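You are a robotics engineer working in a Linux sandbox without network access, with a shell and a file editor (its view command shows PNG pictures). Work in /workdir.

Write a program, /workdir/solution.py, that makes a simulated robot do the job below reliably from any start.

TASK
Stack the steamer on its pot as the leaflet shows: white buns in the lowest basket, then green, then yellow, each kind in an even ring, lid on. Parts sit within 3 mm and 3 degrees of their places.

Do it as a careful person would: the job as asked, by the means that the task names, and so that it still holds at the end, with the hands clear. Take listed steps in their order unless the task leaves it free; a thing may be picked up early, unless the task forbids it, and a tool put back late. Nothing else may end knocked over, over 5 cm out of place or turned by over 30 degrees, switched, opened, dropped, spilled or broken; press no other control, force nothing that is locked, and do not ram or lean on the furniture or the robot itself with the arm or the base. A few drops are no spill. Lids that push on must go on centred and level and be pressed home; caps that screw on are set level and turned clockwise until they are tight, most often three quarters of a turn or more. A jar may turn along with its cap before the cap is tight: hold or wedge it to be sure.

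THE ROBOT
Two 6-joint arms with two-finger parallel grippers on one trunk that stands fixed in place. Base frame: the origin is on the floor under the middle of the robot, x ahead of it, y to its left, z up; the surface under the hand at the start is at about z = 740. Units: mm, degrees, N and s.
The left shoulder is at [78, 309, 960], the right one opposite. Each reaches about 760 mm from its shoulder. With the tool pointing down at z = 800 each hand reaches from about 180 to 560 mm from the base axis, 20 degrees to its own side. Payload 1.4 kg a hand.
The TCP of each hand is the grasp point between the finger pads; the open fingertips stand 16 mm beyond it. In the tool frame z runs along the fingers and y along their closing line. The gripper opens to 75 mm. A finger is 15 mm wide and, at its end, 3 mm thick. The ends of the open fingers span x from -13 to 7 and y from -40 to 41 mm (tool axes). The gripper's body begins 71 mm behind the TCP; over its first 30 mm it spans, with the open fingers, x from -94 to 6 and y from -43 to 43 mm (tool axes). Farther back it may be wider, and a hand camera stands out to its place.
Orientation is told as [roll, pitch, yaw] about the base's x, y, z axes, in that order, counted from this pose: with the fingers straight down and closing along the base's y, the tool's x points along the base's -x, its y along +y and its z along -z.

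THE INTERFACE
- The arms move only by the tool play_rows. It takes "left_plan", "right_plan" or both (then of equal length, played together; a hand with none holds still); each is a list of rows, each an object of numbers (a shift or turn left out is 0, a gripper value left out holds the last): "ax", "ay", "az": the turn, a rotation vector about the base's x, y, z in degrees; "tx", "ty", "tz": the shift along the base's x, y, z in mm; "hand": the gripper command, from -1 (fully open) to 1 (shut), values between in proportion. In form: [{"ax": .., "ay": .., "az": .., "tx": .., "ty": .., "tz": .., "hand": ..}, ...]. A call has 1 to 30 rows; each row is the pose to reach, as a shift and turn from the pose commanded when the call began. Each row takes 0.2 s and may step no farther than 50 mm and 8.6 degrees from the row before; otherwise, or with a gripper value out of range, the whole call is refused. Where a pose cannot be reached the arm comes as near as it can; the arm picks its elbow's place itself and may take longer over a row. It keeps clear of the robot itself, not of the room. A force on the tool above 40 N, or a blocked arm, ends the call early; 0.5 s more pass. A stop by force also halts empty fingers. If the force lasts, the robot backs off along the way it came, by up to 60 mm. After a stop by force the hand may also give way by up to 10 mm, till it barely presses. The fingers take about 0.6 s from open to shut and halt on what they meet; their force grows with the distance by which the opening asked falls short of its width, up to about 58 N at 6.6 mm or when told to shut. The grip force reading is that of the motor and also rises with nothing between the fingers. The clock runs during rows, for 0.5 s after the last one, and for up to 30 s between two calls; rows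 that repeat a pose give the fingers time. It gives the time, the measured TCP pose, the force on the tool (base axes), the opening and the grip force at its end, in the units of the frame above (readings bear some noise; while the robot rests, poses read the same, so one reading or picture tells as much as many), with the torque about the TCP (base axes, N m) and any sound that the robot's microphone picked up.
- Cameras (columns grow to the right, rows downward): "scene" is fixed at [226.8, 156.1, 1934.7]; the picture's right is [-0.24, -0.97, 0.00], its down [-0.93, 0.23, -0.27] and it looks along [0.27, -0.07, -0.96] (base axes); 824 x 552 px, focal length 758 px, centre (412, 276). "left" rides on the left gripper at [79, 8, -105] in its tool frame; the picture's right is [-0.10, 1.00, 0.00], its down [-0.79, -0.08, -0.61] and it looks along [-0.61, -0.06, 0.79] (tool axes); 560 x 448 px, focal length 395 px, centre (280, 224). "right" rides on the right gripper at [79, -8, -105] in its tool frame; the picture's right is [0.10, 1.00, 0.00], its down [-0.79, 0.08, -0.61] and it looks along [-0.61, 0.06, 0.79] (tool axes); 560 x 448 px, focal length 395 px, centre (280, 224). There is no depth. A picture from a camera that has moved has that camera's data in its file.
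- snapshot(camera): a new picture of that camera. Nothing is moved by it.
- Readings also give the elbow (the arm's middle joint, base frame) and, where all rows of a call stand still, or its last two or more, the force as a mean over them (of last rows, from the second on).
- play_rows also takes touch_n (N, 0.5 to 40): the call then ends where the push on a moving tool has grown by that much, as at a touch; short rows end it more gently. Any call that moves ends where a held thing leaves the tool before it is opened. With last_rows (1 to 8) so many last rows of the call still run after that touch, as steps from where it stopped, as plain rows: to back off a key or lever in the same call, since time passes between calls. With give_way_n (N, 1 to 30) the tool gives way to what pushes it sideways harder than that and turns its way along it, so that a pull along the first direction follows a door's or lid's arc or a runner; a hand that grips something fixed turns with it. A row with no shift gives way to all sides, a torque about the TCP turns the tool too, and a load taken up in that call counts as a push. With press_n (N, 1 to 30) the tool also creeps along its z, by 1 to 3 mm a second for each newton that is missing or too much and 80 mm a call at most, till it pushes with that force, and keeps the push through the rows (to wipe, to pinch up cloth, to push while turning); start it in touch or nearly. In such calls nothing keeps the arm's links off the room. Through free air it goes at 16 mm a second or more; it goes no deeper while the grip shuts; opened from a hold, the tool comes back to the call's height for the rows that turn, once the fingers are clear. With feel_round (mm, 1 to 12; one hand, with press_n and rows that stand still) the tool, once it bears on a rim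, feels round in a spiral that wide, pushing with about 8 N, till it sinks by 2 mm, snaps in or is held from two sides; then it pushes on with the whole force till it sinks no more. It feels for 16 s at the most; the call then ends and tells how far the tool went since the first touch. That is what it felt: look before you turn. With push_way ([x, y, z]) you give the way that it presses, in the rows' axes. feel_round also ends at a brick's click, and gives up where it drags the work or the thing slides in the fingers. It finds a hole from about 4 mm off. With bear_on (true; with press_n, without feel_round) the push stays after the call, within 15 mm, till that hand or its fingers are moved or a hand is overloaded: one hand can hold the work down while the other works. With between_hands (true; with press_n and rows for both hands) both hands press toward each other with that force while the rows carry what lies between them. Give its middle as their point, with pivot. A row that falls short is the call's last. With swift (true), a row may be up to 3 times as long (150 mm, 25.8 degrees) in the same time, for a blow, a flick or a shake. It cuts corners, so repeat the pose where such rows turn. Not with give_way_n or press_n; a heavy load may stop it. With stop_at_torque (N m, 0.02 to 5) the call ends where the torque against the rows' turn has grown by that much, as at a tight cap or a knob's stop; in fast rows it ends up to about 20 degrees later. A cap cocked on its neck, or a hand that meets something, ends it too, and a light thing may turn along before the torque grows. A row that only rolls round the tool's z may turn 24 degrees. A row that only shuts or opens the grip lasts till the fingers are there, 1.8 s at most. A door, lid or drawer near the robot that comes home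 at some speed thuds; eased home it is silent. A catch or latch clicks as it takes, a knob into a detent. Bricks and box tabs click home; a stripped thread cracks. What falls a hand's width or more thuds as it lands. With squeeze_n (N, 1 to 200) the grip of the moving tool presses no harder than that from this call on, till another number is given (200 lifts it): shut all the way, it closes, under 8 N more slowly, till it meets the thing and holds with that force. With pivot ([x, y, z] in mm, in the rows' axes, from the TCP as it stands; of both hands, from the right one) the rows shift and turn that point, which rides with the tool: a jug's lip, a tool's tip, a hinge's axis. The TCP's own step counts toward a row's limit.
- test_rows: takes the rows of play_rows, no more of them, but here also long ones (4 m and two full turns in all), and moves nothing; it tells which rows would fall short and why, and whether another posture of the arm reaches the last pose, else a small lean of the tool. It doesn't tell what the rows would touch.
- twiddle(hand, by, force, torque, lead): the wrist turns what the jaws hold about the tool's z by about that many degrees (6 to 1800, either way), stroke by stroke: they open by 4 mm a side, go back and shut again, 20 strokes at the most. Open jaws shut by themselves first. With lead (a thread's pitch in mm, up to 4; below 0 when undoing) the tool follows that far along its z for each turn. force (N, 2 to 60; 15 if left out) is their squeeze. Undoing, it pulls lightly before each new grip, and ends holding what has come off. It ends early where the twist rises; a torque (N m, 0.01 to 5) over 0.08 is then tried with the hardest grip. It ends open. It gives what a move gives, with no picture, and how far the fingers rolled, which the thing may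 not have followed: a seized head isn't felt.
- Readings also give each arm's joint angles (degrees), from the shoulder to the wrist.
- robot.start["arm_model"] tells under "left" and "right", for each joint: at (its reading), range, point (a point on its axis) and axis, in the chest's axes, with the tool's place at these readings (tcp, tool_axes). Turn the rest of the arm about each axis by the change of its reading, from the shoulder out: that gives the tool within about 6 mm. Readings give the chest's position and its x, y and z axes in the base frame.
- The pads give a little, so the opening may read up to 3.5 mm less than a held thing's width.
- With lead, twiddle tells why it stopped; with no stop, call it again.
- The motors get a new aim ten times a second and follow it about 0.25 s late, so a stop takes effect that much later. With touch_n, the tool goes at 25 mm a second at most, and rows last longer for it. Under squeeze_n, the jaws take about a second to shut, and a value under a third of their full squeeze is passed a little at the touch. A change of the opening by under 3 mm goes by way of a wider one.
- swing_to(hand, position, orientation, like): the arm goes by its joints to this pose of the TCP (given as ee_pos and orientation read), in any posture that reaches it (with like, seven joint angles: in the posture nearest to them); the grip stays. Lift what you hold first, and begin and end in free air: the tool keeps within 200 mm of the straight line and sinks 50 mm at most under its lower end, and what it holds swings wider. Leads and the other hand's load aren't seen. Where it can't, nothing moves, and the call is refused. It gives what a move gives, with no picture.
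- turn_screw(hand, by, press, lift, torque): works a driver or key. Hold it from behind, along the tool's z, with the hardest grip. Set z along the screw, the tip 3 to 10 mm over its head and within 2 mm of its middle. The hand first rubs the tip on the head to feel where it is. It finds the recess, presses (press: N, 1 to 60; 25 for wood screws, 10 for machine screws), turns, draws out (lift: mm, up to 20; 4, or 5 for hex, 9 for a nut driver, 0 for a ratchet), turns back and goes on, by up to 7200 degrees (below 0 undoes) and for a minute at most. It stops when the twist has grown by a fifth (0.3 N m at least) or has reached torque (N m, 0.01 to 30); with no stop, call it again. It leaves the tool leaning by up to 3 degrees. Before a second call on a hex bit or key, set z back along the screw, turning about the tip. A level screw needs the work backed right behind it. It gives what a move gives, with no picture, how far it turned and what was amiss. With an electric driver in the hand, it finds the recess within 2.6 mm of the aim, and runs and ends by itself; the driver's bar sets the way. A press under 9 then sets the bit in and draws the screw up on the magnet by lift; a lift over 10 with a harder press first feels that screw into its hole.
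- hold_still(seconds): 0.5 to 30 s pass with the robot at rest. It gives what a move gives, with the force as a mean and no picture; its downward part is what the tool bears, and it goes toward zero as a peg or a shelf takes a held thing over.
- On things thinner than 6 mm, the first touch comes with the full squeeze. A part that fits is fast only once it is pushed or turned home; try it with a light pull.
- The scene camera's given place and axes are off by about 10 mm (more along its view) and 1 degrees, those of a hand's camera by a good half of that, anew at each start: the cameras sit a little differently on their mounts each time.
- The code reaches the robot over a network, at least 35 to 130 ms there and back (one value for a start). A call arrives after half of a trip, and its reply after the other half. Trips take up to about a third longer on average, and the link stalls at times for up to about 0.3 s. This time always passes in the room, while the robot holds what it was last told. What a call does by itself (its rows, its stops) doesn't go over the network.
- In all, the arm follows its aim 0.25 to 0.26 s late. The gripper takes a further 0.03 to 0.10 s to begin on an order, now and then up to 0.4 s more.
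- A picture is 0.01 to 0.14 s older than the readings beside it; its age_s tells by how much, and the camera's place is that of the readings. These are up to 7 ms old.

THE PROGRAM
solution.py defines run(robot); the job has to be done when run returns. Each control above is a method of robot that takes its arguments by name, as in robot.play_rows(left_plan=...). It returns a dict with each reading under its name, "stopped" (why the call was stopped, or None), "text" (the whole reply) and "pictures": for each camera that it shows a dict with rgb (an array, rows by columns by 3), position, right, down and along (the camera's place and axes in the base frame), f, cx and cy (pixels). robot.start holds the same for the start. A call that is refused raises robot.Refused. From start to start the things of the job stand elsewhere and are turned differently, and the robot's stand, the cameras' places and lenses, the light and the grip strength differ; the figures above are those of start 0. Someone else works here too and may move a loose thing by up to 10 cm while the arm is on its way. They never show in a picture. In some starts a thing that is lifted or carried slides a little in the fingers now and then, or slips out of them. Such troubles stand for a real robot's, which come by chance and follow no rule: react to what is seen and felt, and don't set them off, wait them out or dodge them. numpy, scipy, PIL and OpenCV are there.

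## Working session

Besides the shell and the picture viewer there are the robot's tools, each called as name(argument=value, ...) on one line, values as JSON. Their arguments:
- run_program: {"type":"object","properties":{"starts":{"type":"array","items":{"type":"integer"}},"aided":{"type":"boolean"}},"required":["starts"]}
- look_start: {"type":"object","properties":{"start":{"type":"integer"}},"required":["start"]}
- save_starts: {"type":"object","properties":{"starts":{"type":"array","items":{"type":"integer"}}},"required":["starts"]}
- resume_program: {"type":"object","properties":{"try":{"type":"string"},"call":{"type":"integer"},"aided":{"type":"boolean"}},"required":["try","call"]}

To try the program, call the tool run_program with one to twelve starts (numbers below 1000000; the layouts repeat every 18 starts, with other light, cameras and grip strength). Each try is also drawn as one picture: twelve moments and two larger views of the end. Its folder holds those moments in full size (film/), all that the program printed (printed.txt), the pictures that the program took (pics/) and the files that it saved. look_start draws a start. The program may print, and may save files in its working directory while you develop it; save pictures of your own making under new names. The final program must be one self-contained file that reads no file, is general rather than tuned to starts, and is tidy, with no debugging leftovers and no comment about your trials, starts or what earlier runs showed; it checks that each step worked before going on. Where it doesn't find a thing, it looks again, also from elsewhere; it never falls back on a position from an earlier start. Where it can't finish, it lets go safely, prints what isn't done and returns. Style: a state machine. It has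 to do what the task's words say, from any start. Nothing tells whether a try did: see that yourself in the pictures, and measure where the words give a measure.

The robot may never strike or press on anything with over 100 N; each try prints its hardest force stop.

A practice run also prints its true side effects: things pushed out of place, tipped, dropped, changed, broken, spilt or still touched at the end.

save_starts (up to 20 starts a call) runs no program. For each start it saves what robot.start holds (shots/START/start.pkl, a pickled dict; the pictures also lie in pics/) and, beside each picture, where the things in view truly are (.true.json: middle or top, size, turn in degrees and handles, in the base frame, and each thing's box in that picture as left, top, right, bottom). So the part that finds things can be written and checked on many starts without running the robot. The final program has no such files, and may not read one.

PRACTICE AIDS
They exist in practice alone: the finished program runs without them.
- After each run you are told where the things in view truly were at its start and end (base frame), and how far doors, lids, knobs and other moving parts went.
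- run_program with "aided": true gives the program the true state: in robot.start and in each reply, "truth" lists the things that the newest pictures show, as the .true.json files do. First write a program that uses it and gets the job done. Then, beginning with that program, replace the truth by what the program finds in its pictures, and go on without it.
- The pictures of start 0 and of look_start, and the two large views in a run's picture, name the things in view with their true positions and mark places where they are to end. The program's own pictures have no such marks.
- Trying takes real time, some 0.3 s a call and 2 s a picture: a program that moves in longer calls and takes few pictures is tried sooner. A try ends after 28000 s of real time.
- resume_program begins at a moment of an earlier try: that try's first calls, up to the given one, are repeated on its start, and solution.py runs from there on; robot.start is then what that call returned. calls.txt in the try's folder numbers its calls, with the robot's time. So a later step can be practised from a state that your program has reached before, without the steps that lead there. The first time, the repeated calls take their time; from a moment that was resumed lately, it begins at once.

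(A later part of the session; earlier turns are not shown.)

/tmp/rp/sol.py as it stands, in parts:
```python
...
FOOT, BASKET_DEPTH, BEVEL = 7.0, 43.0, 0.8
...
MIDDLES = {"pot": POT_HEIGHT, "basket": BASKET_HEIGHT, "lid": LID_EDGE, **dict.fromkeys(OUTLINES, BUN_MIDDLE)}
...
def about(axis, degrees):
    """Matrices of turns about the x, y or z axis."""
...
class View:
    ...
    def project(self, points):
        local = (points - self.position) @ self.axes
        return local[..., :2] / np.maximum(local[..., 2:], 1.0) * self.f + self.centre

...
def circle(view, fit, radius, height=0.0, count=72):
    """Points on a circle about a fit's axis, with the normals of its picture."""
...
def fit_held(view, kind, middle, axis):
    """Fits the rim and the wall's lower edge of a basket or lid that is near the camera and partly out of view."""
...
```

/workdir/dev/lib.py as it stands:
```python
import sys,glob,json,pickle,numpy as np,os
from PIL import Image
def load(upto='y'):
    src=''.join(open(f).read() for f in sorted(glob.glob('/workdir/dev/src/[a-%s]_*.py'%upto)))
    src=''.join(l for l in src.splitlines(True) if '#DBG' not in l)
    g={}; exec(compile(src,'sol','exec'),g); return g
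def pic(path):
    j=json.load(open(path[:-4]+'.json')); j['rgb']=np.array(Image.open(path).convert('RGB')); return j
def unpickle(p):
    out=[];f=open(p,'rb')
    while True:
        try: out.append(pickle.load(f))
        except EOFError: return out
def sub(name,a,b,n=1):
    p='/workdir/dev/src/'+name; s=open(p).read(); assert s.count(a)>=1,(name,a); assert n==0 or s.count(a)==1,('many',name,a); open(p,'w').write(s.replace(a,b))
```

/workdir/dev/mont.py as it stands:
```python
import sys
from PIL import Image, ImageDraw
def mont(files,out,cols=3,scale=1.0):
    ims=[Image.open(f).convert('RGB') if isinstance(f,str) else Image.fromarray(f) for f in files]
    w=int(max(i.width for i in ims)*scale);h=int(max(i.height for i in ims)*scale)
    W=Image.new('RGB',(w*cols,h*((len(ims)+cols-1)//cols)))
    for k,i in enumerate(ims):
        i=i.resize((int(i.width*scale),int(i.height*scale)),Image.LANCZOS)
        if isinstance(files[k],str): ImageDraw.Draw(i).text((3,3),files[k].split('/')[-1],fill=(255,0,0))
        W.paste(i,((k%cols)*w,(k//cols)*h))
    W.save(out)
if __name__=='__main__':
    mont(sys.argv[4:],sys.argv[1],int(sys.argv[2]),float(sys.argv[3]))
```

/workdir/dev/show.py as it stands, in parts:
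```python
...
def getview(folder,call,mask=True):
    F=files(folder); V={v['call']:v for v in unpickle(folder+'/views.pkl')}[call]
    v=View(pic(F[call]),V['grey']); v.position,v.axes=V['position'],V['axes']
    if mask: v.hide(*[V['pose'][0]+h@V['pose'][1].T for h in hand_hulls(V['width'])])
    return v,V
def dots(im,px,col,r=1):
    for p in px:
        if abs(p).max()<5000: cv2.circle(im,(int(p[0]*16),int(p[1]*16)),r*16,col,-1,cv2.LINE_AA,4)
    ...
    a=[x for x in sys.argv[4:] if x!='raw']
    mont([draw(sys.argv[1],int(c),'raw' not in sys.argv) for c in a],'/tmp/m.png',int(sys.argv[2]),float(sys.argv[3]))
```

```bash
cd /workdir; cat dev/jl.py; echo; cat dev/jl2.py; echo; cat dev/jl3.py; python3 dev/jl.py 012_start7 655 686
```

```text
import sys; sys.path.insert(0,'/workdir/dev')
from lib import *
G=load(); globals().update({k:v for k,v in G.items() if k[0]!='_'})
np.set_printoptions(precision=1,suppress=True,linewidth=200)
C=unpickle('runs/%s/calls.pkl'%sys.argv[1]); s=C[0][2]; h=sys.argv[4] if len(sys.argv)>4 else 'left'
K=Kinematics(s['arm_model'][h],np.array(s['chest position']))
print(K.limits.T, K.links, s['arm_model'][h]['range'])
for i in range(int(sys.argv[2]),int(sys.argv[3])+1):
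    n,k,o=C[i]
    if n!='play_rows' or h+'_plan' not in k: continue
    R=Rotation.from_euler('xyz',o[h+'_orientation'],degrees=True).as_matrix()@TOOL_DOWN
    a,sp=K.angles(np.array(o[h+'_ee_pos']),R); r=k[h+'_plan'][-1]
    print(i,o['t'],len(k[h+'_plan']),np.array([r.get(x,0) for x in('tx','ty','tz','ax','ay','az')]),np.array(o[h+'_ee_pos']),o[h+'_joint angles'],a,round(sp,1),o[h+'_wrist_force'],[l[:150] for l in o['text'].splitlines() if 'reach' in l or 'stopp' in l])

import sys; sys.path.insert(0,'/workdir/dev')
from lib import *
G=load(); globals().update({k:v for k,v in G.items() if k[0]!='_'})
np.set_printoptions(precision=1,suppress=True,linewidth=200)
R=[]
for F in sorted(glob.glob('runs/01*')):
  C=unpickle(F+'/calls.pkl'); s=C[0][2]
  for h in HANDS:
    K=Kinematics(s['arm_model'][h],np.array(s['chest position']))
    rd=lambda o:(np.array(o[h+'_ee_pos']),Rotation.from_euler('xyz',o[h+'_orientation'],degrees=True).as_matrix()@TOOL_DOWN)
    p,A=rd(s)
    for i,(n,k,o) in enumerate(C):
        if n!='play_rows' or h+'_plan' not in k: continue
        r=k[h+'_plan'][-1]; d=np.array([r.get(x,0) for x in('tx','ty','tz','ax','ay','az')],float)
        p=p+d[:3]; A=turn(d[3:])@A
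        if 'out of reach' in o['text']: break
        a=K.angles(*rd(o))[0]; c=K.angles(p,A)[0]
        R.append((F[5:],i,c,a-c))
pickle.dump(R,open('/tmp/jl.pkl','wb'))
c=np.array([r[2] for r in R]); e=np.array([r[3] for r in R])
for lo in range(0,105,5):
    m=(c[:,3]>=lo)&(c[:,3]<lo+5)
    if m.any(): print('wrist',lo,m.sum(),np.median(e[m],0),e[m].std(0))
for lo in range(0,50,5):
    m=(c[:,2]>=lo)&(c[:,2]<lo+5)
    if m.any(): print('elbow',lo,m.sum(),np.median(e[m],0),e[m].std(0))
for r in R:
    if abs(r[3]).max()>2.5: print(*r)

import sys; sys.path.insert(0,'/workdir/dev')
from lib import *
np.set_printoptions(precision=2,suppress=True,linewidth=200)
R=pickle.load(open('/tmp/jl.pkl','rb'))
for name in ['011_start11','011_start6','011_start4','012_start7']:
    Q=[q for q in R if q[0]==name]; D=[]
    for z,a,b in zip(Q,Q[1:],Q[2:]):
        dc=b[2]-a[2]
        if b[1]==a[1]+1 and abs(dc).max()<1.2 and abs(dc).max()>0.01: D.append((dc,-a[3],dc+b[3]-a[3],a[2]-z[2]+a[3]-z[3]))
    D=np.array(D); print(name,len(D))
    for j in range(5):
        dc,lag,mv,prev=D[:,:,j].T
        X=np.c_[dc,lag,np.sign(dc),np.tanh(prev/0.3),np.ones(len(D))]; w=np.linalg.lstsq(X,mv,rcond=None)[0]
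        X2=np.c_[dc]; w2=np.linalg.lstsq(X2,mv,rcond=None)[0]
        print('  j',j,'w(dc,lag,sgn,prev,1)',w,'res',(mv-X@w).std().round(3),'| gain',w2,'res',(mv-X2@w2).std().round(3),'sd dc',dc.std().round(2),'sd lag',lag.std().round(2))
Q=[q for q in R if q[0]=='012_start7' and 105<q[1]<165]
for a,b in zip(Q,Q[1:]): print(b[1],(b[2]-a[2])[:5],(b[2]-a[2]+b[3]-a[3])[:5],-b[3][:5])
[[-171.   -86.     6.   -72.2  -86.  -116. ]
 [ 146.   116.   140.    99.8   86.   116. ]] [264.  252.2  74. ] [[-148.0, 173.0], [-88.0, 118.0], [0.0, 0.0], [2.0, 175.0], [-88.0, 88.0], [2.0, 178.0], [-118.0, 118.0]]
656 956.0 2 [  3.7   1.6 -10.1   1.8   4.8   0.4] [ 553.3  181.7 1024.8] [21.5, 35.9, 0.0, 52.8, 66.1, 100.6, -69.6] [-21.5  35.9  39.2  79.8 -10.6  69.6] 29.8 [-0.9, 0.3, -1.5] []
657 956.8 1 [-0.9  0.2 -0.8  0.3  0.5 -0. ] [ 552.9  182.2 1024.8] [21.5, 36.6, 0.0, 51.4, 67.5, 100.6, -69.6] [-21.5  36.5  37.8  81.1 -10.6  69.7] 27.8 [7.9, -3.8, 3.0] []
658 957.6 1 [-0.6 -0.2 -0.8  0.1  0.   0.1] [ 552.6  181.7 1024.3] [21.6, 36.7, 0.0, 51.4, 67.5, 100.7, -69.6] [-21.6  36.7  37.7  81.3 -10.7  69.7] 27.6 [0.8, -0.3, 0.2] []
659 958.4 1 [-0.6  0.2 -9.6 -0.1 -0.1  0.1] [ 552.4  182.  1011.2] [21.6, 36.3, 0.0, 55.0, 64.9, 100.7, -69.6] [-21.6  36.3  41.3  78.6 -10.7  69.7] 33.1 [5.4, -3.3, 3.4] []
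660 959.2 1 [ 3.7 -1.1  3.6 -0.3 -0.6  0.1] [ 553.8  181.3 1014.7] [21.6, 36.3, 0.0, 54.3, 65.0, 100.8, -69.3] [-21.6  36.3  40.6  78.6 -10.8  69.3] 32.1 [-2.9, 1.0, -1.8] []
661 959.9 1 [-0.4  0.2 -3.  -0.8 -2.9 -0.2] [ 552.   180.9 1012.4] [21.8, 32.5, 0.0, 61.8, 58.6, 101.0, -69.4] [-21.8  32.5  48.2  72.3 -11.   69.4] 44.9 [-4.9, 3.1, -2.2] []
662 960.7 1 [-1.3  1.2 -5.5 -0.7 -3.4 -0. ] [ 551.6  182.8 1012.3] [21.8, 28.1, 0.0, 70.2, 50.7, 101.5, -69.5] [-21.8  28.1  56.5  64.4 -11.5  69.5] 61.5 [9.4, -4.5, 5.6] []
663 961.5 1 [-0.9 -0.7 -5.4  0.2  0.4 -0.2] [ 551.7  181.2 1011.2] [22.0, 27.8, 0.0, 71.2, 49.7, 101.7, -69.8] [-22.   27.8  57.5  63.4 -11.7  69.8] 63.6 [2.6, -0.9, 5.0] []
664 962.3 1 [-0.9  1.  10.2  0.1  0.8  0.2] [ 550.6  183.2 1012.3] [21.8, 28.7, 0.0, 69.1, 52.2, 101.6, -69.7] [-21.8  28.7  55.4  65.9 -11.6  69.8] 59.1 [-7.0, 3.1, -3.7] []
665 963.2 2 [ 1.5 -1.3 11.4  1.3  5.5 -0. ] [ 553.4  180.7 1025.3] [21.7, 37.0, 0.0, 50.7, 67.8, 100.9, -69.4] [-21.7  37.   37.1  81.4 -10.9  69.5] 26.8 [-10.0, 3.6, -5.7] []
666 964.0 1 [-1.   0.9 -1.2 -0.1  0.1 -0. ] [ 552.1  181.8 1020.2] [21.6, 37.0, 0.0, 51.7, 67.5, 100.8, -69.5] [-21.6  37.   38.   81.2 -10.8  69.5] 28.1 [-3.0, 0.1, -1.3] []
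667 964.8 1 [-0.   0.1  2.6 -0.2 -0.4 -0. ] [ 552.4  182.8 1022.1] [21.4, 36.6, 0.0, 52.0, 67.2, 100.5, -69.5] [-21.4  36.6  38.3  80.9 -10.5  69.5] 28.5 [0.9, -0.2, -0.1] []
668 965.5 1 [-0.3 -0.6  1.2  0.1 -0.2 -0.1] [ 552.3  182.9 1022.3] [21.4, 36.6, 0.0, 51.9, 67.3, 100.5, -69.5] [-21.4  36.5  38.3  80.9 -10.5  69.5] 28.5 [-1.4, -0.3, -1.8] []
669 966.3 1 [-0.3 -1.  -7.6  0.1 -0.3 -0.1] [ 550.5  181.5 1015.7] [21.7, 35.0, 0.0, 56.1, 64.2, 100.6, -69.7] [-21.6  35.   42.4  78.  -10.5  69.8] 35.0 [0.1, 0.3, -1.6] []
670 967.1 1 [ 6.8 -0.9 -0.9  0.1  0.   0.4] [ 557.4  180.4 1019.6] [21.5, 36.6, 0.0, 53.0, 65.0, 100.6, -69.7] [-21.5  36.5  39.4  78.7 -10.6  69.7] 30.2 [-5.0, 2.0, -3.7] []
671 967.9 1 [-2.7  0.8 -7.9 -0.4 -2.1  0.1] [ 558.2  179.7 1014.5] [21.7, 33.4, 0.0, 60.3, 58.5, 101.1, -69.5] [-21.7  33.5  46.5  72.2 -11.1  69.5] 41.8 [6.4, -2.6, 4.8] []
672 968.6 1 [-6.3  2.1 -7.6 -0.6 -2.6 -0. ] [ 554.   180.5 1013.1] [21.9, 27.9, 0.0, 70.8, 49.4, 101.5, -69.5] [-21.9  28.   57.   63.1 -11.6  69.5] 62.5 [5.8, -2.7, 4.7] []
673 969.4 1 [-2.1  1.3 -6.2  0.6  1.4 -0.1] [ 554.3  182.  1012.4] [21.7, 28.2, 0.0, 70.5, 49.6, 101.5, -69.6] [-21.7  28.1  56.9  63.3 -11.5  69.6] 62.3 [0.8, 0.4, 3.2] []
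674 970.2 1 [-2.3 -0.1  9.   0.5  1.1 -0.1] [ 551.9  181.5 1012.5] [21.9, 29.4, 0.0, 67.9, 52.9, 101.5, -69.6] [-21.9  29.4  54.2  66.6 -11.5  69.5] 56.6 [-2.6, 1.8, -4.3] []
675 971.4 2 [ 0.2  0.4 11.2  1.4  5.3 -0.1] [ 545.6  185.7 1016.9] [21.5, 36.8, 0.0, 52.2, 69.2, 100.9, -69.8] [-21.5  36.8  38.4  82.9 -10.8  69.8] 28.7 [-11.2, 2.4, -6.1] []
676 972.2 1 [ 4.8 -2.8  5.1 -0.9 -1.8  0.1] [ 549.1  181.2 1020.3] [21.8, 36.8, 0.0, 51.7, 68.2, 100.8, -69.7] [-21.8  36.9  38.   82.  -10.8  69.7] 28.1 [8.9, -3.3, 3.0] []
677 973.0 1 [ 2.2  0.6  2.6 -0.4 -0.9  0.3] [ 551.6  182.  1019.4] [21.6, 36.5, 0.0, 52.7, 66.8, 100.8, -69.5] [-21.6  36.5  38.9  80.6 -10.7  69.5] 29.5 [-6.9, 3.3, -5.0] []
678 973.8 1 [ 0.3 -0.   3.2 -0.2 -0.4 -0. ] [ 552.1  182.3 1022.5] [21.6, 36.4, 0.0, 52.3, 66.9, 100.8, -69.6] [-21.6  36.3  38.7  80.6 -10.8  69.6] 29.1 [-1.6, 1.6, -2.9] []
679 974.5 1 [-0.1 -0.4 -7.8 -0.1 -0.1 -0. ] [ 551.6  182.2 1015.5] [21.6, 35.6, 0.0, 55.2, 64.9, 100.8, -69.5] [-21.6  35.6  41.5  78.5 -10.8  69.6] 33.4 [3.8, -1.1, 1.4] []
680 975.3 1 [ 7.  -2.  -0.7 -0.1 -0.1 -0. ] [ 558.7  180.4 1021.9] [21.4, 36.8, 0.0, 52.1, 65.4, 100.5, -69.6] [-21.4  36.8  38.5  79.1 -10.4  69.6] 28.8 [-4.7, 1.7, -2.6] []
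681 976.3 1 [ -2.8   0.5 -10.2  -0.1  -1.9   0. ] [ 557.9  179.8 1014. ] [21.7, 33.1, 0.0, 61.0, 57.9, 101.1, -69.5] [-21.7  33.1  47.3  71.6 -11.1  69.5] 43.2 [9.3, -3.2, 4.4] []
682 977.1 1 [-4.7  1.7 -7.1 -0.5 -2.4 -0. ] [ 555.3  181.4 1013.1] [21.7, 28.9, 0.0, 69.1, 50.9, 101.3, -69.6] [-21.6  28.9  55.2  64.7 -11.2  69.7] 58.7 [3.8, -1.8, 6.1] []
683 977.8 1 [-2.1  0.1 -6.2  0.5  0.5  0. ] [ 554.3  180.6 1011.9] [21.9, 28.2, 0.0, 70.6, 49.4, 101.5, -69.6] [-21.9  28.2  56.9  63.2 -11.5  69.6] 62.2 [-1.5, 1.3, 1.7] []
684 978.7 1 [-1.   1.   9.5  0.5  1.1  0. ] [ 552.4  181.3 1012.4] [22.0, 29.5, 0.0, 67.9, 52.8, 101.6, -69.8] [-21.9  29.5  54.   66.6 -11.6  69.7] 56.3 [-9.7, 4.3, -3.7] []
685 979.5 1 [ 0.1  0.1 15.   0.  -0.   0. ] [ 548.8  183.  1019.2] [21.9, 30.7, 0.0, 63.7, 57.8, 101.7, -69.8] [-21.9  30.8  49.8  71.6 -11.7  69.8] 47.9 [-5.2, 3.1, -3.0] []
686 987.8 22 [ -68.6  233.2 -197.1   -2.9   -2.8   84. ] [481.9 416.2 826.3] [-3.9, 46.1, 0.0, 80.4, 45.8, 119.2, -9.5] [  3.9  46.1  66.7  59.4 -29.2   9.5] 85.0 [-0.9, -1.0, -1.0] []
```

```bash
cd /workdir; cat > dev/t12.py <<'EOF'
import sys; sys.path.insert(0,'/workdir/dev')
from show import *
import time
np.set_printoptions(precision=1,suppress=True,linewidth=200)
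ims=[]
for F in sys.argv[2:]:
  F='runs/'+F
  for V in unpickle(F+'/views.pkl'):
    H=V['hold']
    if H and H['kind']==sys.argv[1]:
        v,V=getview(F,V['call']); v.position,v.axes=V['mount']
        ax=H['axes'][:,2]; m=H['middle'].copy()
        f=fit_held(v,H['kind'],m,ax)
        t=time.time()
        fs=[fit_held(v,H['kind'],m+[x,0,z],about(1,s)@ax) for x in (-6,0,6) for z in (-4,2,8) for s in (-7,0,7)]
        g=max(fs,key=lambda f:f.support)
        print(F[5:],V['call'],m,f.origin,np.degrees(f.axis-ax),round(f.support,2),'| multi',g.origin,np.degrees(g.axis-ax),round(g.support,2),sum(x.support>g.support-.05 for x in fs),round(time.time()-t,1))
        if f.support<0.8:
            im=v.rgb.astype(np.uint8).copy()
            for r,h in((64,0),(70,-.8),(70,FOOT+BEVEL-MIDDLES[H['kind']])): dots(im,v.project(circle(v,f,r,h)[0]),(0,0,255))
            cv2.putText(im,str(V['call']),(5,20),0,0.7,(255,0,0),2)
            ims.append(im)
if ims: mont(ims[:6],'/tmp/m.png',3,1.0)
EOF
python3 dev/t12.py lid 012_start7 011_start6 011_start4
```

```text
012_start7 619 [-3.6 12.3 21.7] [-2.7 12.3 21.7] [-0.2  0.  -0. ] 0.92 | multi [-2.7 12.3 21.7] [-0.2  0.1 -0. ] 0.92 3 1.4
012_start7 621 [-2.7 12.3 21.7] [-1.6 11.3 23.4] [-2.   2.1 -1.4] 0.58 | multi [-3.7 13.  26.4] [-0.1  2.3 -1.5] 0.68 2 1.1
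012_start7 623 [-3.7 13.  26.4] [-3.3 12.4 25.4] [-0.5  0.6 -0.4] 0.65 | multi [-2.1 10.8 22.7] [-1.5  1.7 -1. ] 0.94 1 0.8
012_start7 651 [ -1.9 -10.9  25.8] [ -2.7 -10.3  24.4] [ 1.4 -0.2 -0.1] 0.66 | multi [ -5.5 -10.5  24.9] [-0.7 -0.6 -0.4] 0.92 2 0.8
012_start7 653 [ -2.7 -10.3  24.4] [ -5.5 -10.4  24.9] [-2.1 -0.5 -0.3] 0.91 | multi [ -5.5 -10.4  24.8] [-2.2 -0.5 -0.3] 0.94 5 0.8
012_start7 655 [ -5.5 -10.4  24.9] [ -5.5 -10.4  24.9] [-0.1 -0.  -0. ] 0.92 | multi [ -5.5 -10.4  24.8] [-0.1 -0.  -0. ] 0.93 4 0.7
012_start7 687 [ -5.5 -10.4  24.9] [-5.5 -8.6 27. ] [-0.1 -3.1 -1.7] 0.59 | multi [ -7.5 -11.3  31.6] [ 4.3 -2.2 -1.1] 0.59 4 0.8
012_start7 707 [ -4.4 -10.9  23.2] [ -4.3 -10.6  23.6] [0.1 0.1 0. ] 0.95 | multi [ -4.3 -10.6  23.5] [0.  0.1 0. ] 0.97 6 0.8
012_start7 709 [ -4.3 -10.6  23.6] [ -4.3 -10.6  23.5] [ 0.  -0.1 -0.1] 0.94 | multi [ -4.3 -10.6  23.6] [ 0.  -0.1 -0.1] 0.94 4 0.7
012_start7 711 [ -4.3 -10.6  23.5] [ -4.3 -10.6  23.5] [-0.1  0.   0. ] 0.92 | multi [ -4.3 -10.6  23.5] [-0.1  0.1  0. ] 0.92 4 0.8
011_start6 697 [-0.6  0.  26.3] [-0.6  1.2 26.2] [ 0.5 -0.3  0.2] 0.12 | multi [ 6.   0.8 34.5] [-1.  -1.6  1.3] 0.18 8 0.7
011_start6 699 [-0.6  0.  26.3] [-0.4  0.9 25.5] [ 0.3  0.2 -0.2] 0.17 | multi [ 6.1  0.9 35.3] [-5.  -0.6  1.3] 0.24 10 0.7
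011_start6 701 [-0.6  0.  26.3] [-0.4  1.6 24.8] [-0.4 -0.2  0.2] 0.17 | multi [ 4.9  1.6 20.7] [-5.8  0.5  0.7] 0.27 1 0.7
011_start6 703 [-0.6  0.  26.3] [-0.5  1.6 24.8] [-0.2 -0.1  0.1] 0.14 | multi [ 5.4  0.6 34.8] [-0.4 -0.9  0.7] 0.18 19 0.7
011_start6 706 [-0.6  0.  26.3] [-0.3  0.4 26.1] [-0.5  0.4 -0.2] 0.09 | multi [ 5.9  0.5 20.1] [-6.8  0.9  0.6] 0.21 3 0.7
011_start6 730 [-0.9  0.  28.7] [-1.7  1.9 29.7] [-1.5 -0.7  0.3] 0.19 | multi [-3.2  4.  37.5] [ 4.2 -1.7  1. ] 0.43 2 0.7
011_start6 732 [-0.9  0.  28.7] [-1.1  0.3 28.3] [-0.6  0.8 -0.4] 0.18 | multi [-2.7  4.2 37.6] [ 4.7 -1.4  0.9] 0.43 1 0.7
011_start6 734 [-0.9  0.  28.7] [-2.1  0.6 28. ] [-0.6  0.  -0. ] 0.2 | multi [-7.1  2.1 38. ] [ 0.8 -2.6  1.3] 0.4 1 1.0
011_start6 736 [-0.9  0.  28.7] [-0.5  1.8 29.9] [ 0.4 -2.   1. ] 0.24 | multi [-2.3  3.1 38.1] [ 4.8 -2.1  1.3] 0.42 2 1.1
011_start6 739 [-0.9  0.  28.7] [-1.3  1.9 30.1] [-1.5 -0.5  0.3] 0.21 | multi [-3.1  3.8 37.1] [ 3.9 -1.6  0.9] 0.41 2 1.0
011_start6 763 [-0.8  0.  27.3] [-1.   1.2 27.9] [-0.5 -1.2  0.6] 0.16 | multi [-2.4  3.8 36.3] [ 3.8 -1.8  1. ] 0.46 1 0.9
011_start6 765 [-0.8  0.  27.3] [-0.8  0.3 26.2] [-0.3  0.7 -0.3] 0.21 | multi [-2.9  4.5 36.3] [ 3.7 -0.9  0.6] 0.5 1 0.8
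011_start6 767 [-0.8  0.  27.3] [-1.4  0.3 26. ] [-0.1 -0.1  0. ] 0.21 | multi [-6.4  2.  36.8] [ 0.5 -2.5  1.2] 0.37 2 0.8
011_start6 769 [-0.8  0.  27.3] [-1.1  1.3 27.7] [-0.3 -2.2  1.1] 0.28 | multi [-2.5  3.3 35.7] [ 3.2 -1.9  1. ] 0.43 2 0.7
```

View /tmp/m.png

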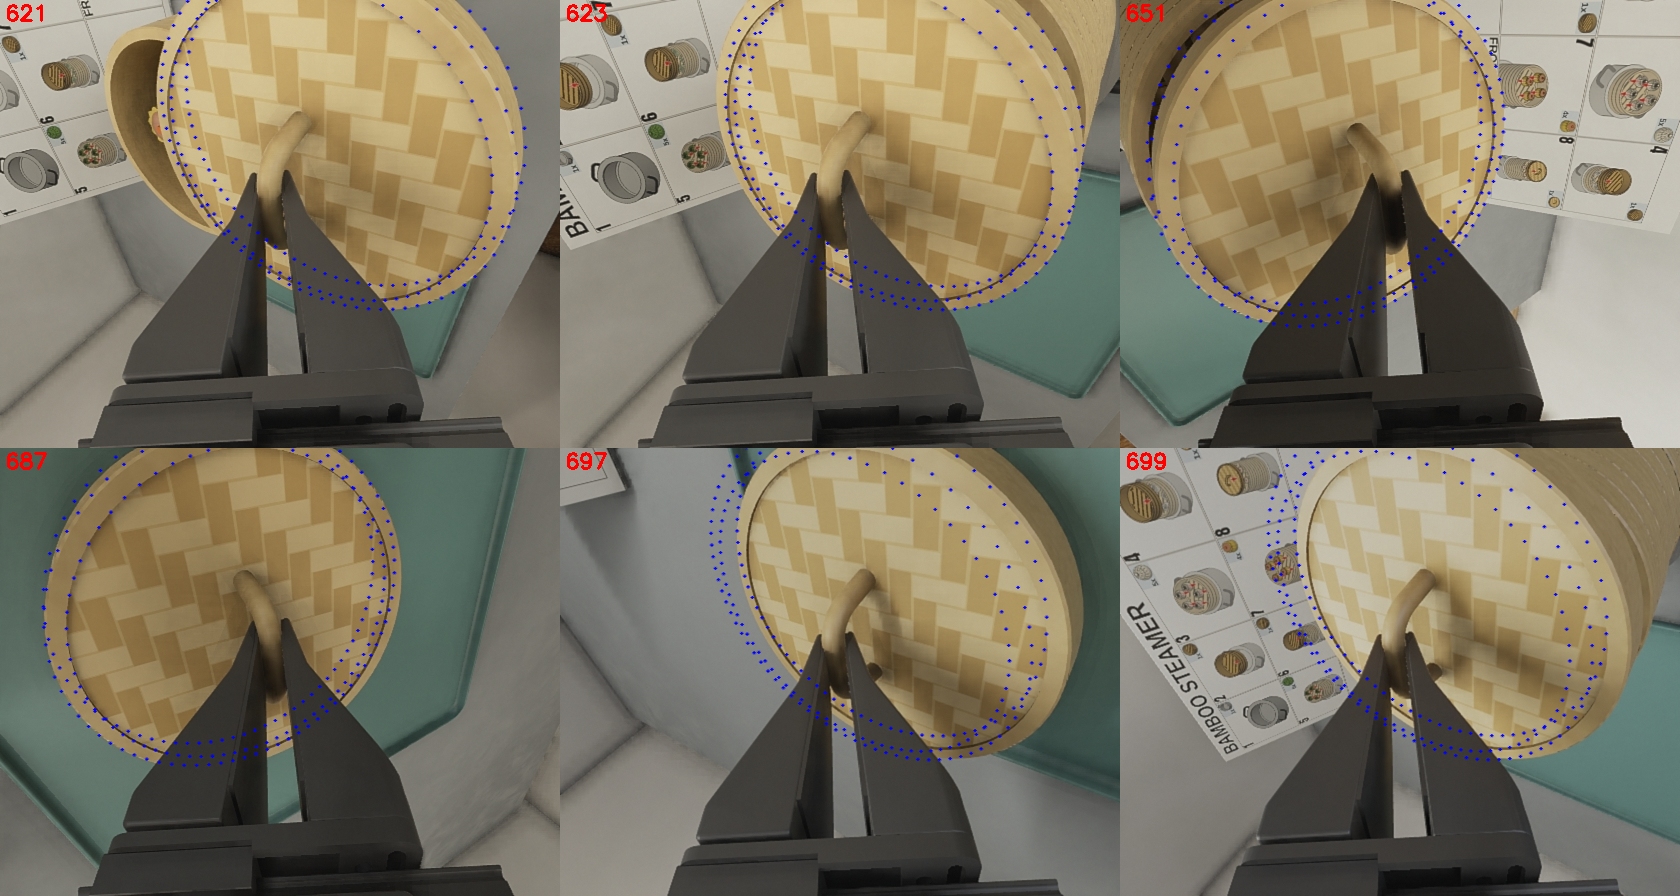

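```bash
cd /workdir; python3 dev/t12.py basket 012_start7 011_start6 011_start4 011_start11 | cut -c1-170
```

```text
012_start7 37 [-9.6 66.8 -5.7] [-9.7 66.1 -8.1] [ 0.  -0.8 -0. ] 1.0 | multi [-9.5 66.2 -8.4] [-0.1 -0.9  0. ] 1.0 1 0.8
012_start7 39 [-9.7 66.1 -8.1] [-9.7 66.2 -8.2] [-0.1 -0.1  0. ] 1.0 | multi [-9.8 66.1 -8. ] [-0.  -0.1  0. ] 1.0 2 0.7
012_start7 41 [-9.7 66.2 -8.2] [-9.6 66.2 -8.3] [-0.1 -0.   0. ] 0.99 | multi [-9.4 66.2 -8.6] [-0.2 -0.1  0.1] 1.0 1 0.7
012_start7 74 [-10.3 -66.8  -6.5] [-10.6 -66.4  -7.3] [ 0.1  1.4 -0. ] 0.72 | multi [ -9.3 -66.7 -10.1] [ 0.5  0.6 -0.2] 0.77 2 0.8
012_start7 76 [-10.6 -66.4  -7.3] [-10.4 -66.4  -7.5] [-0.1  0.1  0. ] 0.73 | multi [-10.1 -66.   -9.2] [ 0.2  0.4 -0.1] 0.94 1 0.7
012_start7 78 [-10.4 -66.4  -7.5] [-10.7 -66.4  -7.4] [ 0. -0. -0.] 0.71 | multi [-10.3 -66.   -9.1] [ 0.4  0.3 -0.1] 0.93 1 0.7
012_start7 247 [ -9.3 -66.8  -5.6] [ -8.4 -66.1  -6.8] [ 0.2  0.5 -0.1] 0.92 | multi [ -8.6 -66.5  -5.3] [-0.2  0.3  0.1] 0.75 3 0.7
012_start7 249 [ -8.4 -66.1  -6.8] [ -7.2 -66.2  -4.6] [ 0.5 -0.2 -0.2] 0.9 | multi [ -7.3 -66.2  -4.4] [ 0.6 -0.2 -0.2] 0.88 1 0.7
012_start7 251 [ -7.2 -66.2  -4.6] [ -7.2 -66.3  -4.5] [ 0.  -0.1 -0. ] 0.89 | multi [ -7.3 -66.2  -4.4] [ 0.1 -0.1 -0. ] 0.9 2 0.7
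012_start7 489 [ -9.9 -66.8  -6.4] [ -9.9 -66.5  -7.7] [-0.   1.6  0. ] 0.75 | multi [ -9.6 -66.1  -9.3] [ 0.3  1.9 -0.1] 0.98 1 0.7
012_start7 491 [ -9.9 -66.5  -7.7] [ -9.9 -66.5  -7.6] [-0.  -0.1  0. ] 0.68 | multi [ -9.6 -66.1  -9.2] [ 0.3  0.3 -0.1] 0.89 1 0.7
012_start7 493 [ -9.9 -66.5  -7.6] [ -9.6 -66.1  -9.1] [ 0.3  0.3 -0.1] 0.86 | multi [ -9.4 -66.2  -9.3] [ 0.2  0.3 -0.1] 0.86 1 0.7
011_start6 65 [ -9.1 -66.8  -4.7] [ -9.2 -66.5  -9.6] [-0.5  1.3  0.2] 0.78 | multi [ -9.1 -66.5  -9.8] [-0.6  1.4  0.2] 0.79 1 0.7
011_start6 67 [-10.7 -66.8  -7.4] [ -9.9 -66.7  -7. ] [-0.4 -0.1  0.2] 0.64 | multi [ -9.1 -66.5  -9.8] [-0.9 -0.3  0.3] 0.72 1 0.7
011_start6 69 [-10.9 -67.   -6.2] [ -9.9 -66.7  -6.9] [-1.1 -0.6  0.4] 0.64 | multi [ -9.2 -66.5  -9.7] [-1.4 -0.8  0.5] 0.71 1 0.7
011_start6 71 [-10.8 -66.9  -7.3] [ -9.6 -66.7  -7.8] [ 1.4 -0.4 -0.5] 0.63 | multi [ -9.6 -66.7  -7.8] [ 1.4 -0.4 -0.5] 0.63 1 0.7
011_start6 99 [ -8.4 -66.8  -5.9] [ -9.  -67.2  -7.5] [-0.1 -0.3  0. ] 0.55 | multi [ -8.6 -66.6  -9.3] [-0.8  0.7  0.3] 0.7 1 0.8
011_start6 101 [-10.3 -66.9  -6.9] [ -9.6 -66.9  -6.4] [-0.3 -0.1  0.1] 0.62 | multi [ -8.8 -66.6  -9.2] [-0.7 -0.2  0.3] 0.72 1 0.9
011_start6 103 [-10.7 -67.   -5.5] [ -9.7 -66.8  -6.3] [-1.  -0.6  0.3] 0.62 | multi [ -9.  -66.6  -9. ] [-1.4 -0.8  0.5] 0.72 1 0.7
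011_start6 274 [ -9.1 -66.8  -5.6] [ -9.7 -66.8  -7.1] [ 0.2 -0.  -0.1] 0.59 | multi [-10.2 -66.5  -6.1] [-0.1  1.2  0.1] 0.75 2 0.9
011_start6 276 [-11.  -66.6  -6.6] [-10.3 -66.5  -6.1] [-0.4 -0.1  0.1] 0.61 | multi [ -9.6 -66.2  -9. ] [-0.9 -0.1  0.3] 0.73 1 0.7
011_start6 278 [-11.3 -66.6  -5.4] [-10.3 -66.4  -6.1] [-1.  -0.6  0.3] 0.62 | multi [ -9.7 -66.2  -8.9] [-1.4 -0.7  0.5] 0.77 1 0.7
011_start6 307 [ -7.4 -66.8  -4.6] [ -8.3 -67.   -6.2] [ 0.3 -0.3 -0.1] 0.56 | multi [ -7.6 -67.   -7.9] [-0.2  0.5  0.1] 0.75 1 0.7
011_start6 309 [ -9.5 -67.   -5.6] [ -8.8 -66.9  -5. ] [-0.3 -0.1  0.1] 0.65 | multi [ -8.4 -66.5  -6.7] [ 0.   0.1 -0. ] 0.86 1 0.7
011_start6 311 [ -9.8 -67.   -4.4] [ -8.7 -66.9  -5.2] [-1.1 -0.5  0.4] 0.62 | multi [ -8.3 -66.5  -7. ] [-0.7 -0.3  0.3] 0.82 1 0.7
011_start6 339 [ -9.3 -66.8  -6.4] [ -9.4 -66.8  -7. ] [-0.2  0.8  0.1] 0.65 | multi [ -8.7 -66.6  -9.7] [-0.6  0.5  0.2] 0.75 1 0.7
011_start6 341 [-10.3 -67.   -7.4] [ -9.5 -66.9  -7. ] [-0.3 -0.1  0.1] 0.65 | multi [ -8.7 -66.6  -9.8] [-0.8 -0.2  0.3] 0.82 1 0.7
011_start6 343 [-10.6 -67.   -6.2] [ -9.5 -66.8  -7.1] [-1.  -0.6  0.3] 0.64 | multi [ -8.7 -66.6 -10. ] [-1.5 -0.7  0.5] 0.73 1 0.7
011_start6 374 [-9.1 66.8 -7.3] [-9.4 66.4 -7.7] [-0.3 -1.2  0.1] 0.62 | multi [ -8.7  66.5 -10.6] [-0.6 -0.9  0.2] 0.75 1 0.7
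011_start6 376 [-9.1 66.8 -7.3] [-9.4 66.4 -7.7] [-0.3 -1.2  0.1] 0.59 | multi [ -8.7  66.4 -10.5] [-0.6 -0.9  0.2] 0.76 1 0.7
011_start6 378 [-9.1 66.8 -7.3] [-9.3 66.4 -7.7] [-0.3 -1.2  0.1] 0.62 | multi [ -8.6  66.4 -10.6] [-0.7 -1.   0.3] 0.79 1 0.7
011_start6 564 [-9.8 66.8 -6.6] [-10.1  66.3  -7.7] [-0.7 -1.7  0.3] 0.67 | multi [-9.8 66.  -9.3] [-0.3 -1.9  0.2] 0.91 1 0.7
011_start6 566 [-10.9  66.5  -6.7] [-10.1  66.2  -7.5] [-1.3 -0.6  0.5] 0.6 | multi [ -9.6  66.2 -10.2] [-1.7 -0.4  0.6] 0.68 1 0.7
011_start6 568 [-10.9  66.3  -8. ] [-10.   66.2  -7.6] [-0.5 -0.1  0.2] 0.69 | multi [ -9.4  66.2 -10.5] [-0.9  0.   0.3] 0.73 2 0.7
011_start4 87 [ -8.6 -66.8  -5.9] [ -8.2 -66.3  -7.1] [-0.3  0.5  0.1] 0.8 | multi [ -8.3 -66.3  -7. ] [-0.2  0.4  0.1] 0.81 1 0.7
011_start4 89 [ -9.2 -66.8  -6.3] [ -8.  -66.6  -6.9] [-0.7  0.6  0.3] 0.72 | multi [ -8.1 -66.6  -6.8] [-0.7  0.5  0.3] 0.73 1 0.8
011_start4 91 [ -9.1 -66.6  -6.6] [ -8.2 -66.6  -6.7] [-0.7 -0.3  0.2] 0.71 | multi [ -8.2 -66.6  -6.6] [-0.7 -0.4  0.2] 0.71 2 0.7
011_start11 37 [ -8.6 -66.8  -4.6] [ -8.5 -66.7  -7. ] [ 0.1 -0.1 -0. ] 0.58 | multi [ -7.6 -66.7  -8.8] [-0.4  0.9  0.2] 0.73 1 0.7
011_start11 39 [ -9.4 -66.6  -6.7] [ -8.6 -66.2  -7.5] [-0.   0.3  0. ] 0.95 | multi [ -8.2 -66.2  -8.1] [-0.2  0.4  0.1] 0.93 1 0.8
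011_start11 41 [ -9.4 -66.7  -5.7] [ -8.8 -66.6  -6. ] [-1.  -0.6  0.3] 0.68 | multi [ -8.4 -66.2  -7.8] [-0.7 -0.3  0.2] 0.93 1 0.7
011_start11 176 [ -7.3 -66.8  -4.9] [ -8.1 -66.3  -6.2] [-0.1  1.1  0.1] 0.91 | multi [ -8.3 -66.6  -4.6] [-0.4  0.8  0.2] 0.72 2 0.7
011_start11 178 [ -9.  -66.8  -4.8] [ -8.3 -66.3  -6.1] [-0.2 -0.   0.1] 0.91 | multi [ -8.1 -66.3  -6.5] [-0.3  0.1  0.1] 0.92 1 0.7
011_start11 180 [ -9.2 -66.7  -4.8] [ -8.2 -66.3  -6.3] [-0.3 -0.1  0.1] 0.9 | multi [ -8.  -66.3  -6.6] [-0.4 -0.   0.1] 0.9 1 0.7
011_start11 332 [-8.8 66.8 -3.5] [-9.9 66.3 -5.6] [-0.5 -1.1  0.2] 0.96 | multi [-9.7 66.3 -6. ] [-0.6 -1.3  0.2] 0.96 2 0.7
011_start11 334 [-10.1  66.9  -4.5] [-9.9 66.2 -5.5] [-0.5  0.   0.2] 0.94 | multi [-9.6 66.3 -5.9] [-0.7 -0.1  0.2] 0.92 1 0.8
011_start11 336 [-10.   66.8  -4.5] [-10.   66.2  -5.5] [-0.4  0.1  0.2] 0.95 | multi [-9.7 66.3 -5.8] [-0.5  0.   0.2] 0.95 1 0.7
011_start11 363 [ -7.7 -66.8  -4.1] [ -8.7 -66.6  -4.4] [-0.4  1.3  0.2] 0.69 | multi [ -8.3 -66.2  -6.3] [-0.1  1.6  0.1] 0.91 1 0.8
011_start11 365 [ -8.7 -67.   -4.9] [ -8.7 -66.2  -5.8] [-0.4 -0.1  0.1] 0.94 | multi [ -8.4 -66.2  -6.3] [-0.5  0.1  0.2] 0.94 2 0.8
011_start11 367 [ -9.  -66.8  -4.5] [ -8.8 -66.6  -4.5] [-1.  -0.5  0.3] 0.7 | multi [ -8.4 -66.2  -6.4] [-0.6 -0.1  0.2] 0.92 1 0.7
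011_start11 395 [ -8.2 -66.8  -4. ] [ -8.7 -66.5  -4.5] [0.  1.3 0. ] 0.68 | multi [ -8.3 -66.2  -6.3] [ 0.4  1.5 -0.1] 0.91 1 0.8
011_start11 397 [ -9.1 -66.9  -5.1] [ -8.6 -66.2  -6. ] [-0.2  0.1  0.1] 0.94 | multi [ -8.3 -66.2  -6.4] [-0.3  0.2  0.1] 0.94 2 0.7
011_start11 399 [ -8.7 -66.6  -4.9] [ -8.4 -66.2  -6.2] [-0.5 -0.3  0.2] 0.93 | multi [ -8.2 -66.2  -6.6] [-0.6 -0.2  0.2] 0.92 1 0.8
011_start11 424 [ -8.2 -66.8  -4.2] [ -8.8 -66.6  -5. ] [ 0.2  1.3 -0. ] 0.71 | multi [ -8.4 -66.2  -6.8] [ 0.5  1.6 -0.2] 0.93 1 0.7
011_start11 426 [ -9.9 -67.2  -3.5] [ -9.  -66.6  -4.8] [-0.2  0.4  0.1] 0.71 | multi [ -8.7 -66.2  -6.5] [ 0.1  0.7 -0. ] 0.95 1 0.7
011_start11 428 [ -9.6 -66.9  -4.4] [ -8.8 -66.6  -5. ] [-1.2 -0.6  0.4] 0.7 | multi [ -8.4 -66.2  -6.8] [-0.8 -0.3  0.3] 0.92 1 0.7
011_start11 450 [ -8.4 -66.8  -5.8] [ -9.3 -66.5  -7.1] [ 0.8  1.1 -0.3] 0.68 | multi [ -8.9 -66.2  -8.9] [ 1.1  1.5 -0.4] 0.91 2 0.7
011_start11 452 [ -8.4 -66.8  -5.8] [ -9.4 -66.5  -7. ] [ 0.9  1.1 -0.3] 0.68 | multi [ -9.  -66.1  -8.8] [ 1.2  1.4 -0.4] 0.94 2 0.7
011_start11 454 [ -8.4 -66.8  -5.8] [ -9.2 -66.5  -7.2] [ 0.8  1.2 -0.3] 0.68 | multi [ -8.8 -66.2  -9. ] [ 1.1  1.5 -0.4] 0.91 2 0.7
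011_start11 482 [ -8.6 -66.8  -5.7] [ -8.7 -66.6  -5.5] [-0.3  0.7  0.1] 0.67 | multi [ -8.3 -66.3  -7.4] [-0.  1.  0.] 0.87 1 0.7
011_start11 484 [ -9.4 -66.8  -5.2] [ -8.8 -66.2  -6.8] [-0.5 -0.4  0.2] 0.91 | multi [ -8.6 -66.2  -7.1] [-0.6 -0.3  0.2] 0.92 1 0.7
011_start11 486 [ -9.5 -66.7  -5.2] [ -8.8 -66.6  -5.6] [-1.1 -0.5  0.4] 0.67 | multi [ -8.4 -66.3  -7.3] [-0.7 -0.3  0.3] 0.88 1 0.9
011_start11 511 [ -8.1 -66.8  -4.5] [ -8.7 -66.6  -4.7] [-0.   0.8  0. ] 0.68 | multi [ -8.3 -66.3  -6.6] [ 0.3  1.1 -0.1] 0.91 1 1.1
011_start11 513 [ -9.4 -66.8  -4.9] [ -8.7 -66.2  -6.1] [-0.2  0.   0.1] 0.93 | multi [ -8.4 -66.2  -6.5] [-0.3  0.1  0.1] 0.93 1 1.0
011_start11 515 [ -9.2 -66.6  -4.7] [ -8.7 -66.6  -4.9] [-1.  -0.5  0.4] 0.68 | multi [ -8.3 -66.2  -6.7] [-0.7 -0.2  0.2] 0.91 1 1.1
011_start11 541 [ -7.8 -66.8  -3.9] [ -8.7 -66.6  -4.4] [-0.1  1.1  0. ] 0.69 | multi [ -8.3 -66.2  -6.3] [ 0.3  1.5 -0.1] 0.92 1 0.7
011_start11 543 [ -7.8 -66.8  -3.9] [ -8.8 -66.5  -4.4] [0.  1.2 0. ] 0.73 | multi [ -8.4 -66.1  -6.2] [ 0.4  1.5 -0.1] 0.95 1 0.8
011_start11 545 [ -7.8 -66.8  -3.9] [ -8.7 -66.6  -4.6] [-0.1  1.3  0.1] 0.67 | multi [ -8.2 -66.2  -6.5] [ 0.2  1.6 -0.1] 0.91 1 0.8
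011_start11 569 [ -8.5 -66.8  -4.3] [ -8.6 -66.6  -4.9] [-0.4  1.   0.2] 0.67 | multi [ -8.2 -66.2  -6.7] [-0.1  1.4  0.1] 0.9 1 0.7
011_start11 571 [ -9.2 -66.8  -4.6] [ -8.7 -66.2  -6.2] [-0.5 -0.4  0.2] 0.9 | multi [ -8.5 -66.2  -6.5] [-0.6 -0.3  0.2] 0.9 1 0.7
011_start11 573 [ -9.2 -66.7  -4.7] [ -8.7 -66.6  -5. ] [-1.  -0.6  0.3] 0.65 | multi [ -8.3 -66.2  -6.8] [-0.7 -0.3  0.2] 0.89 1 0.7
```

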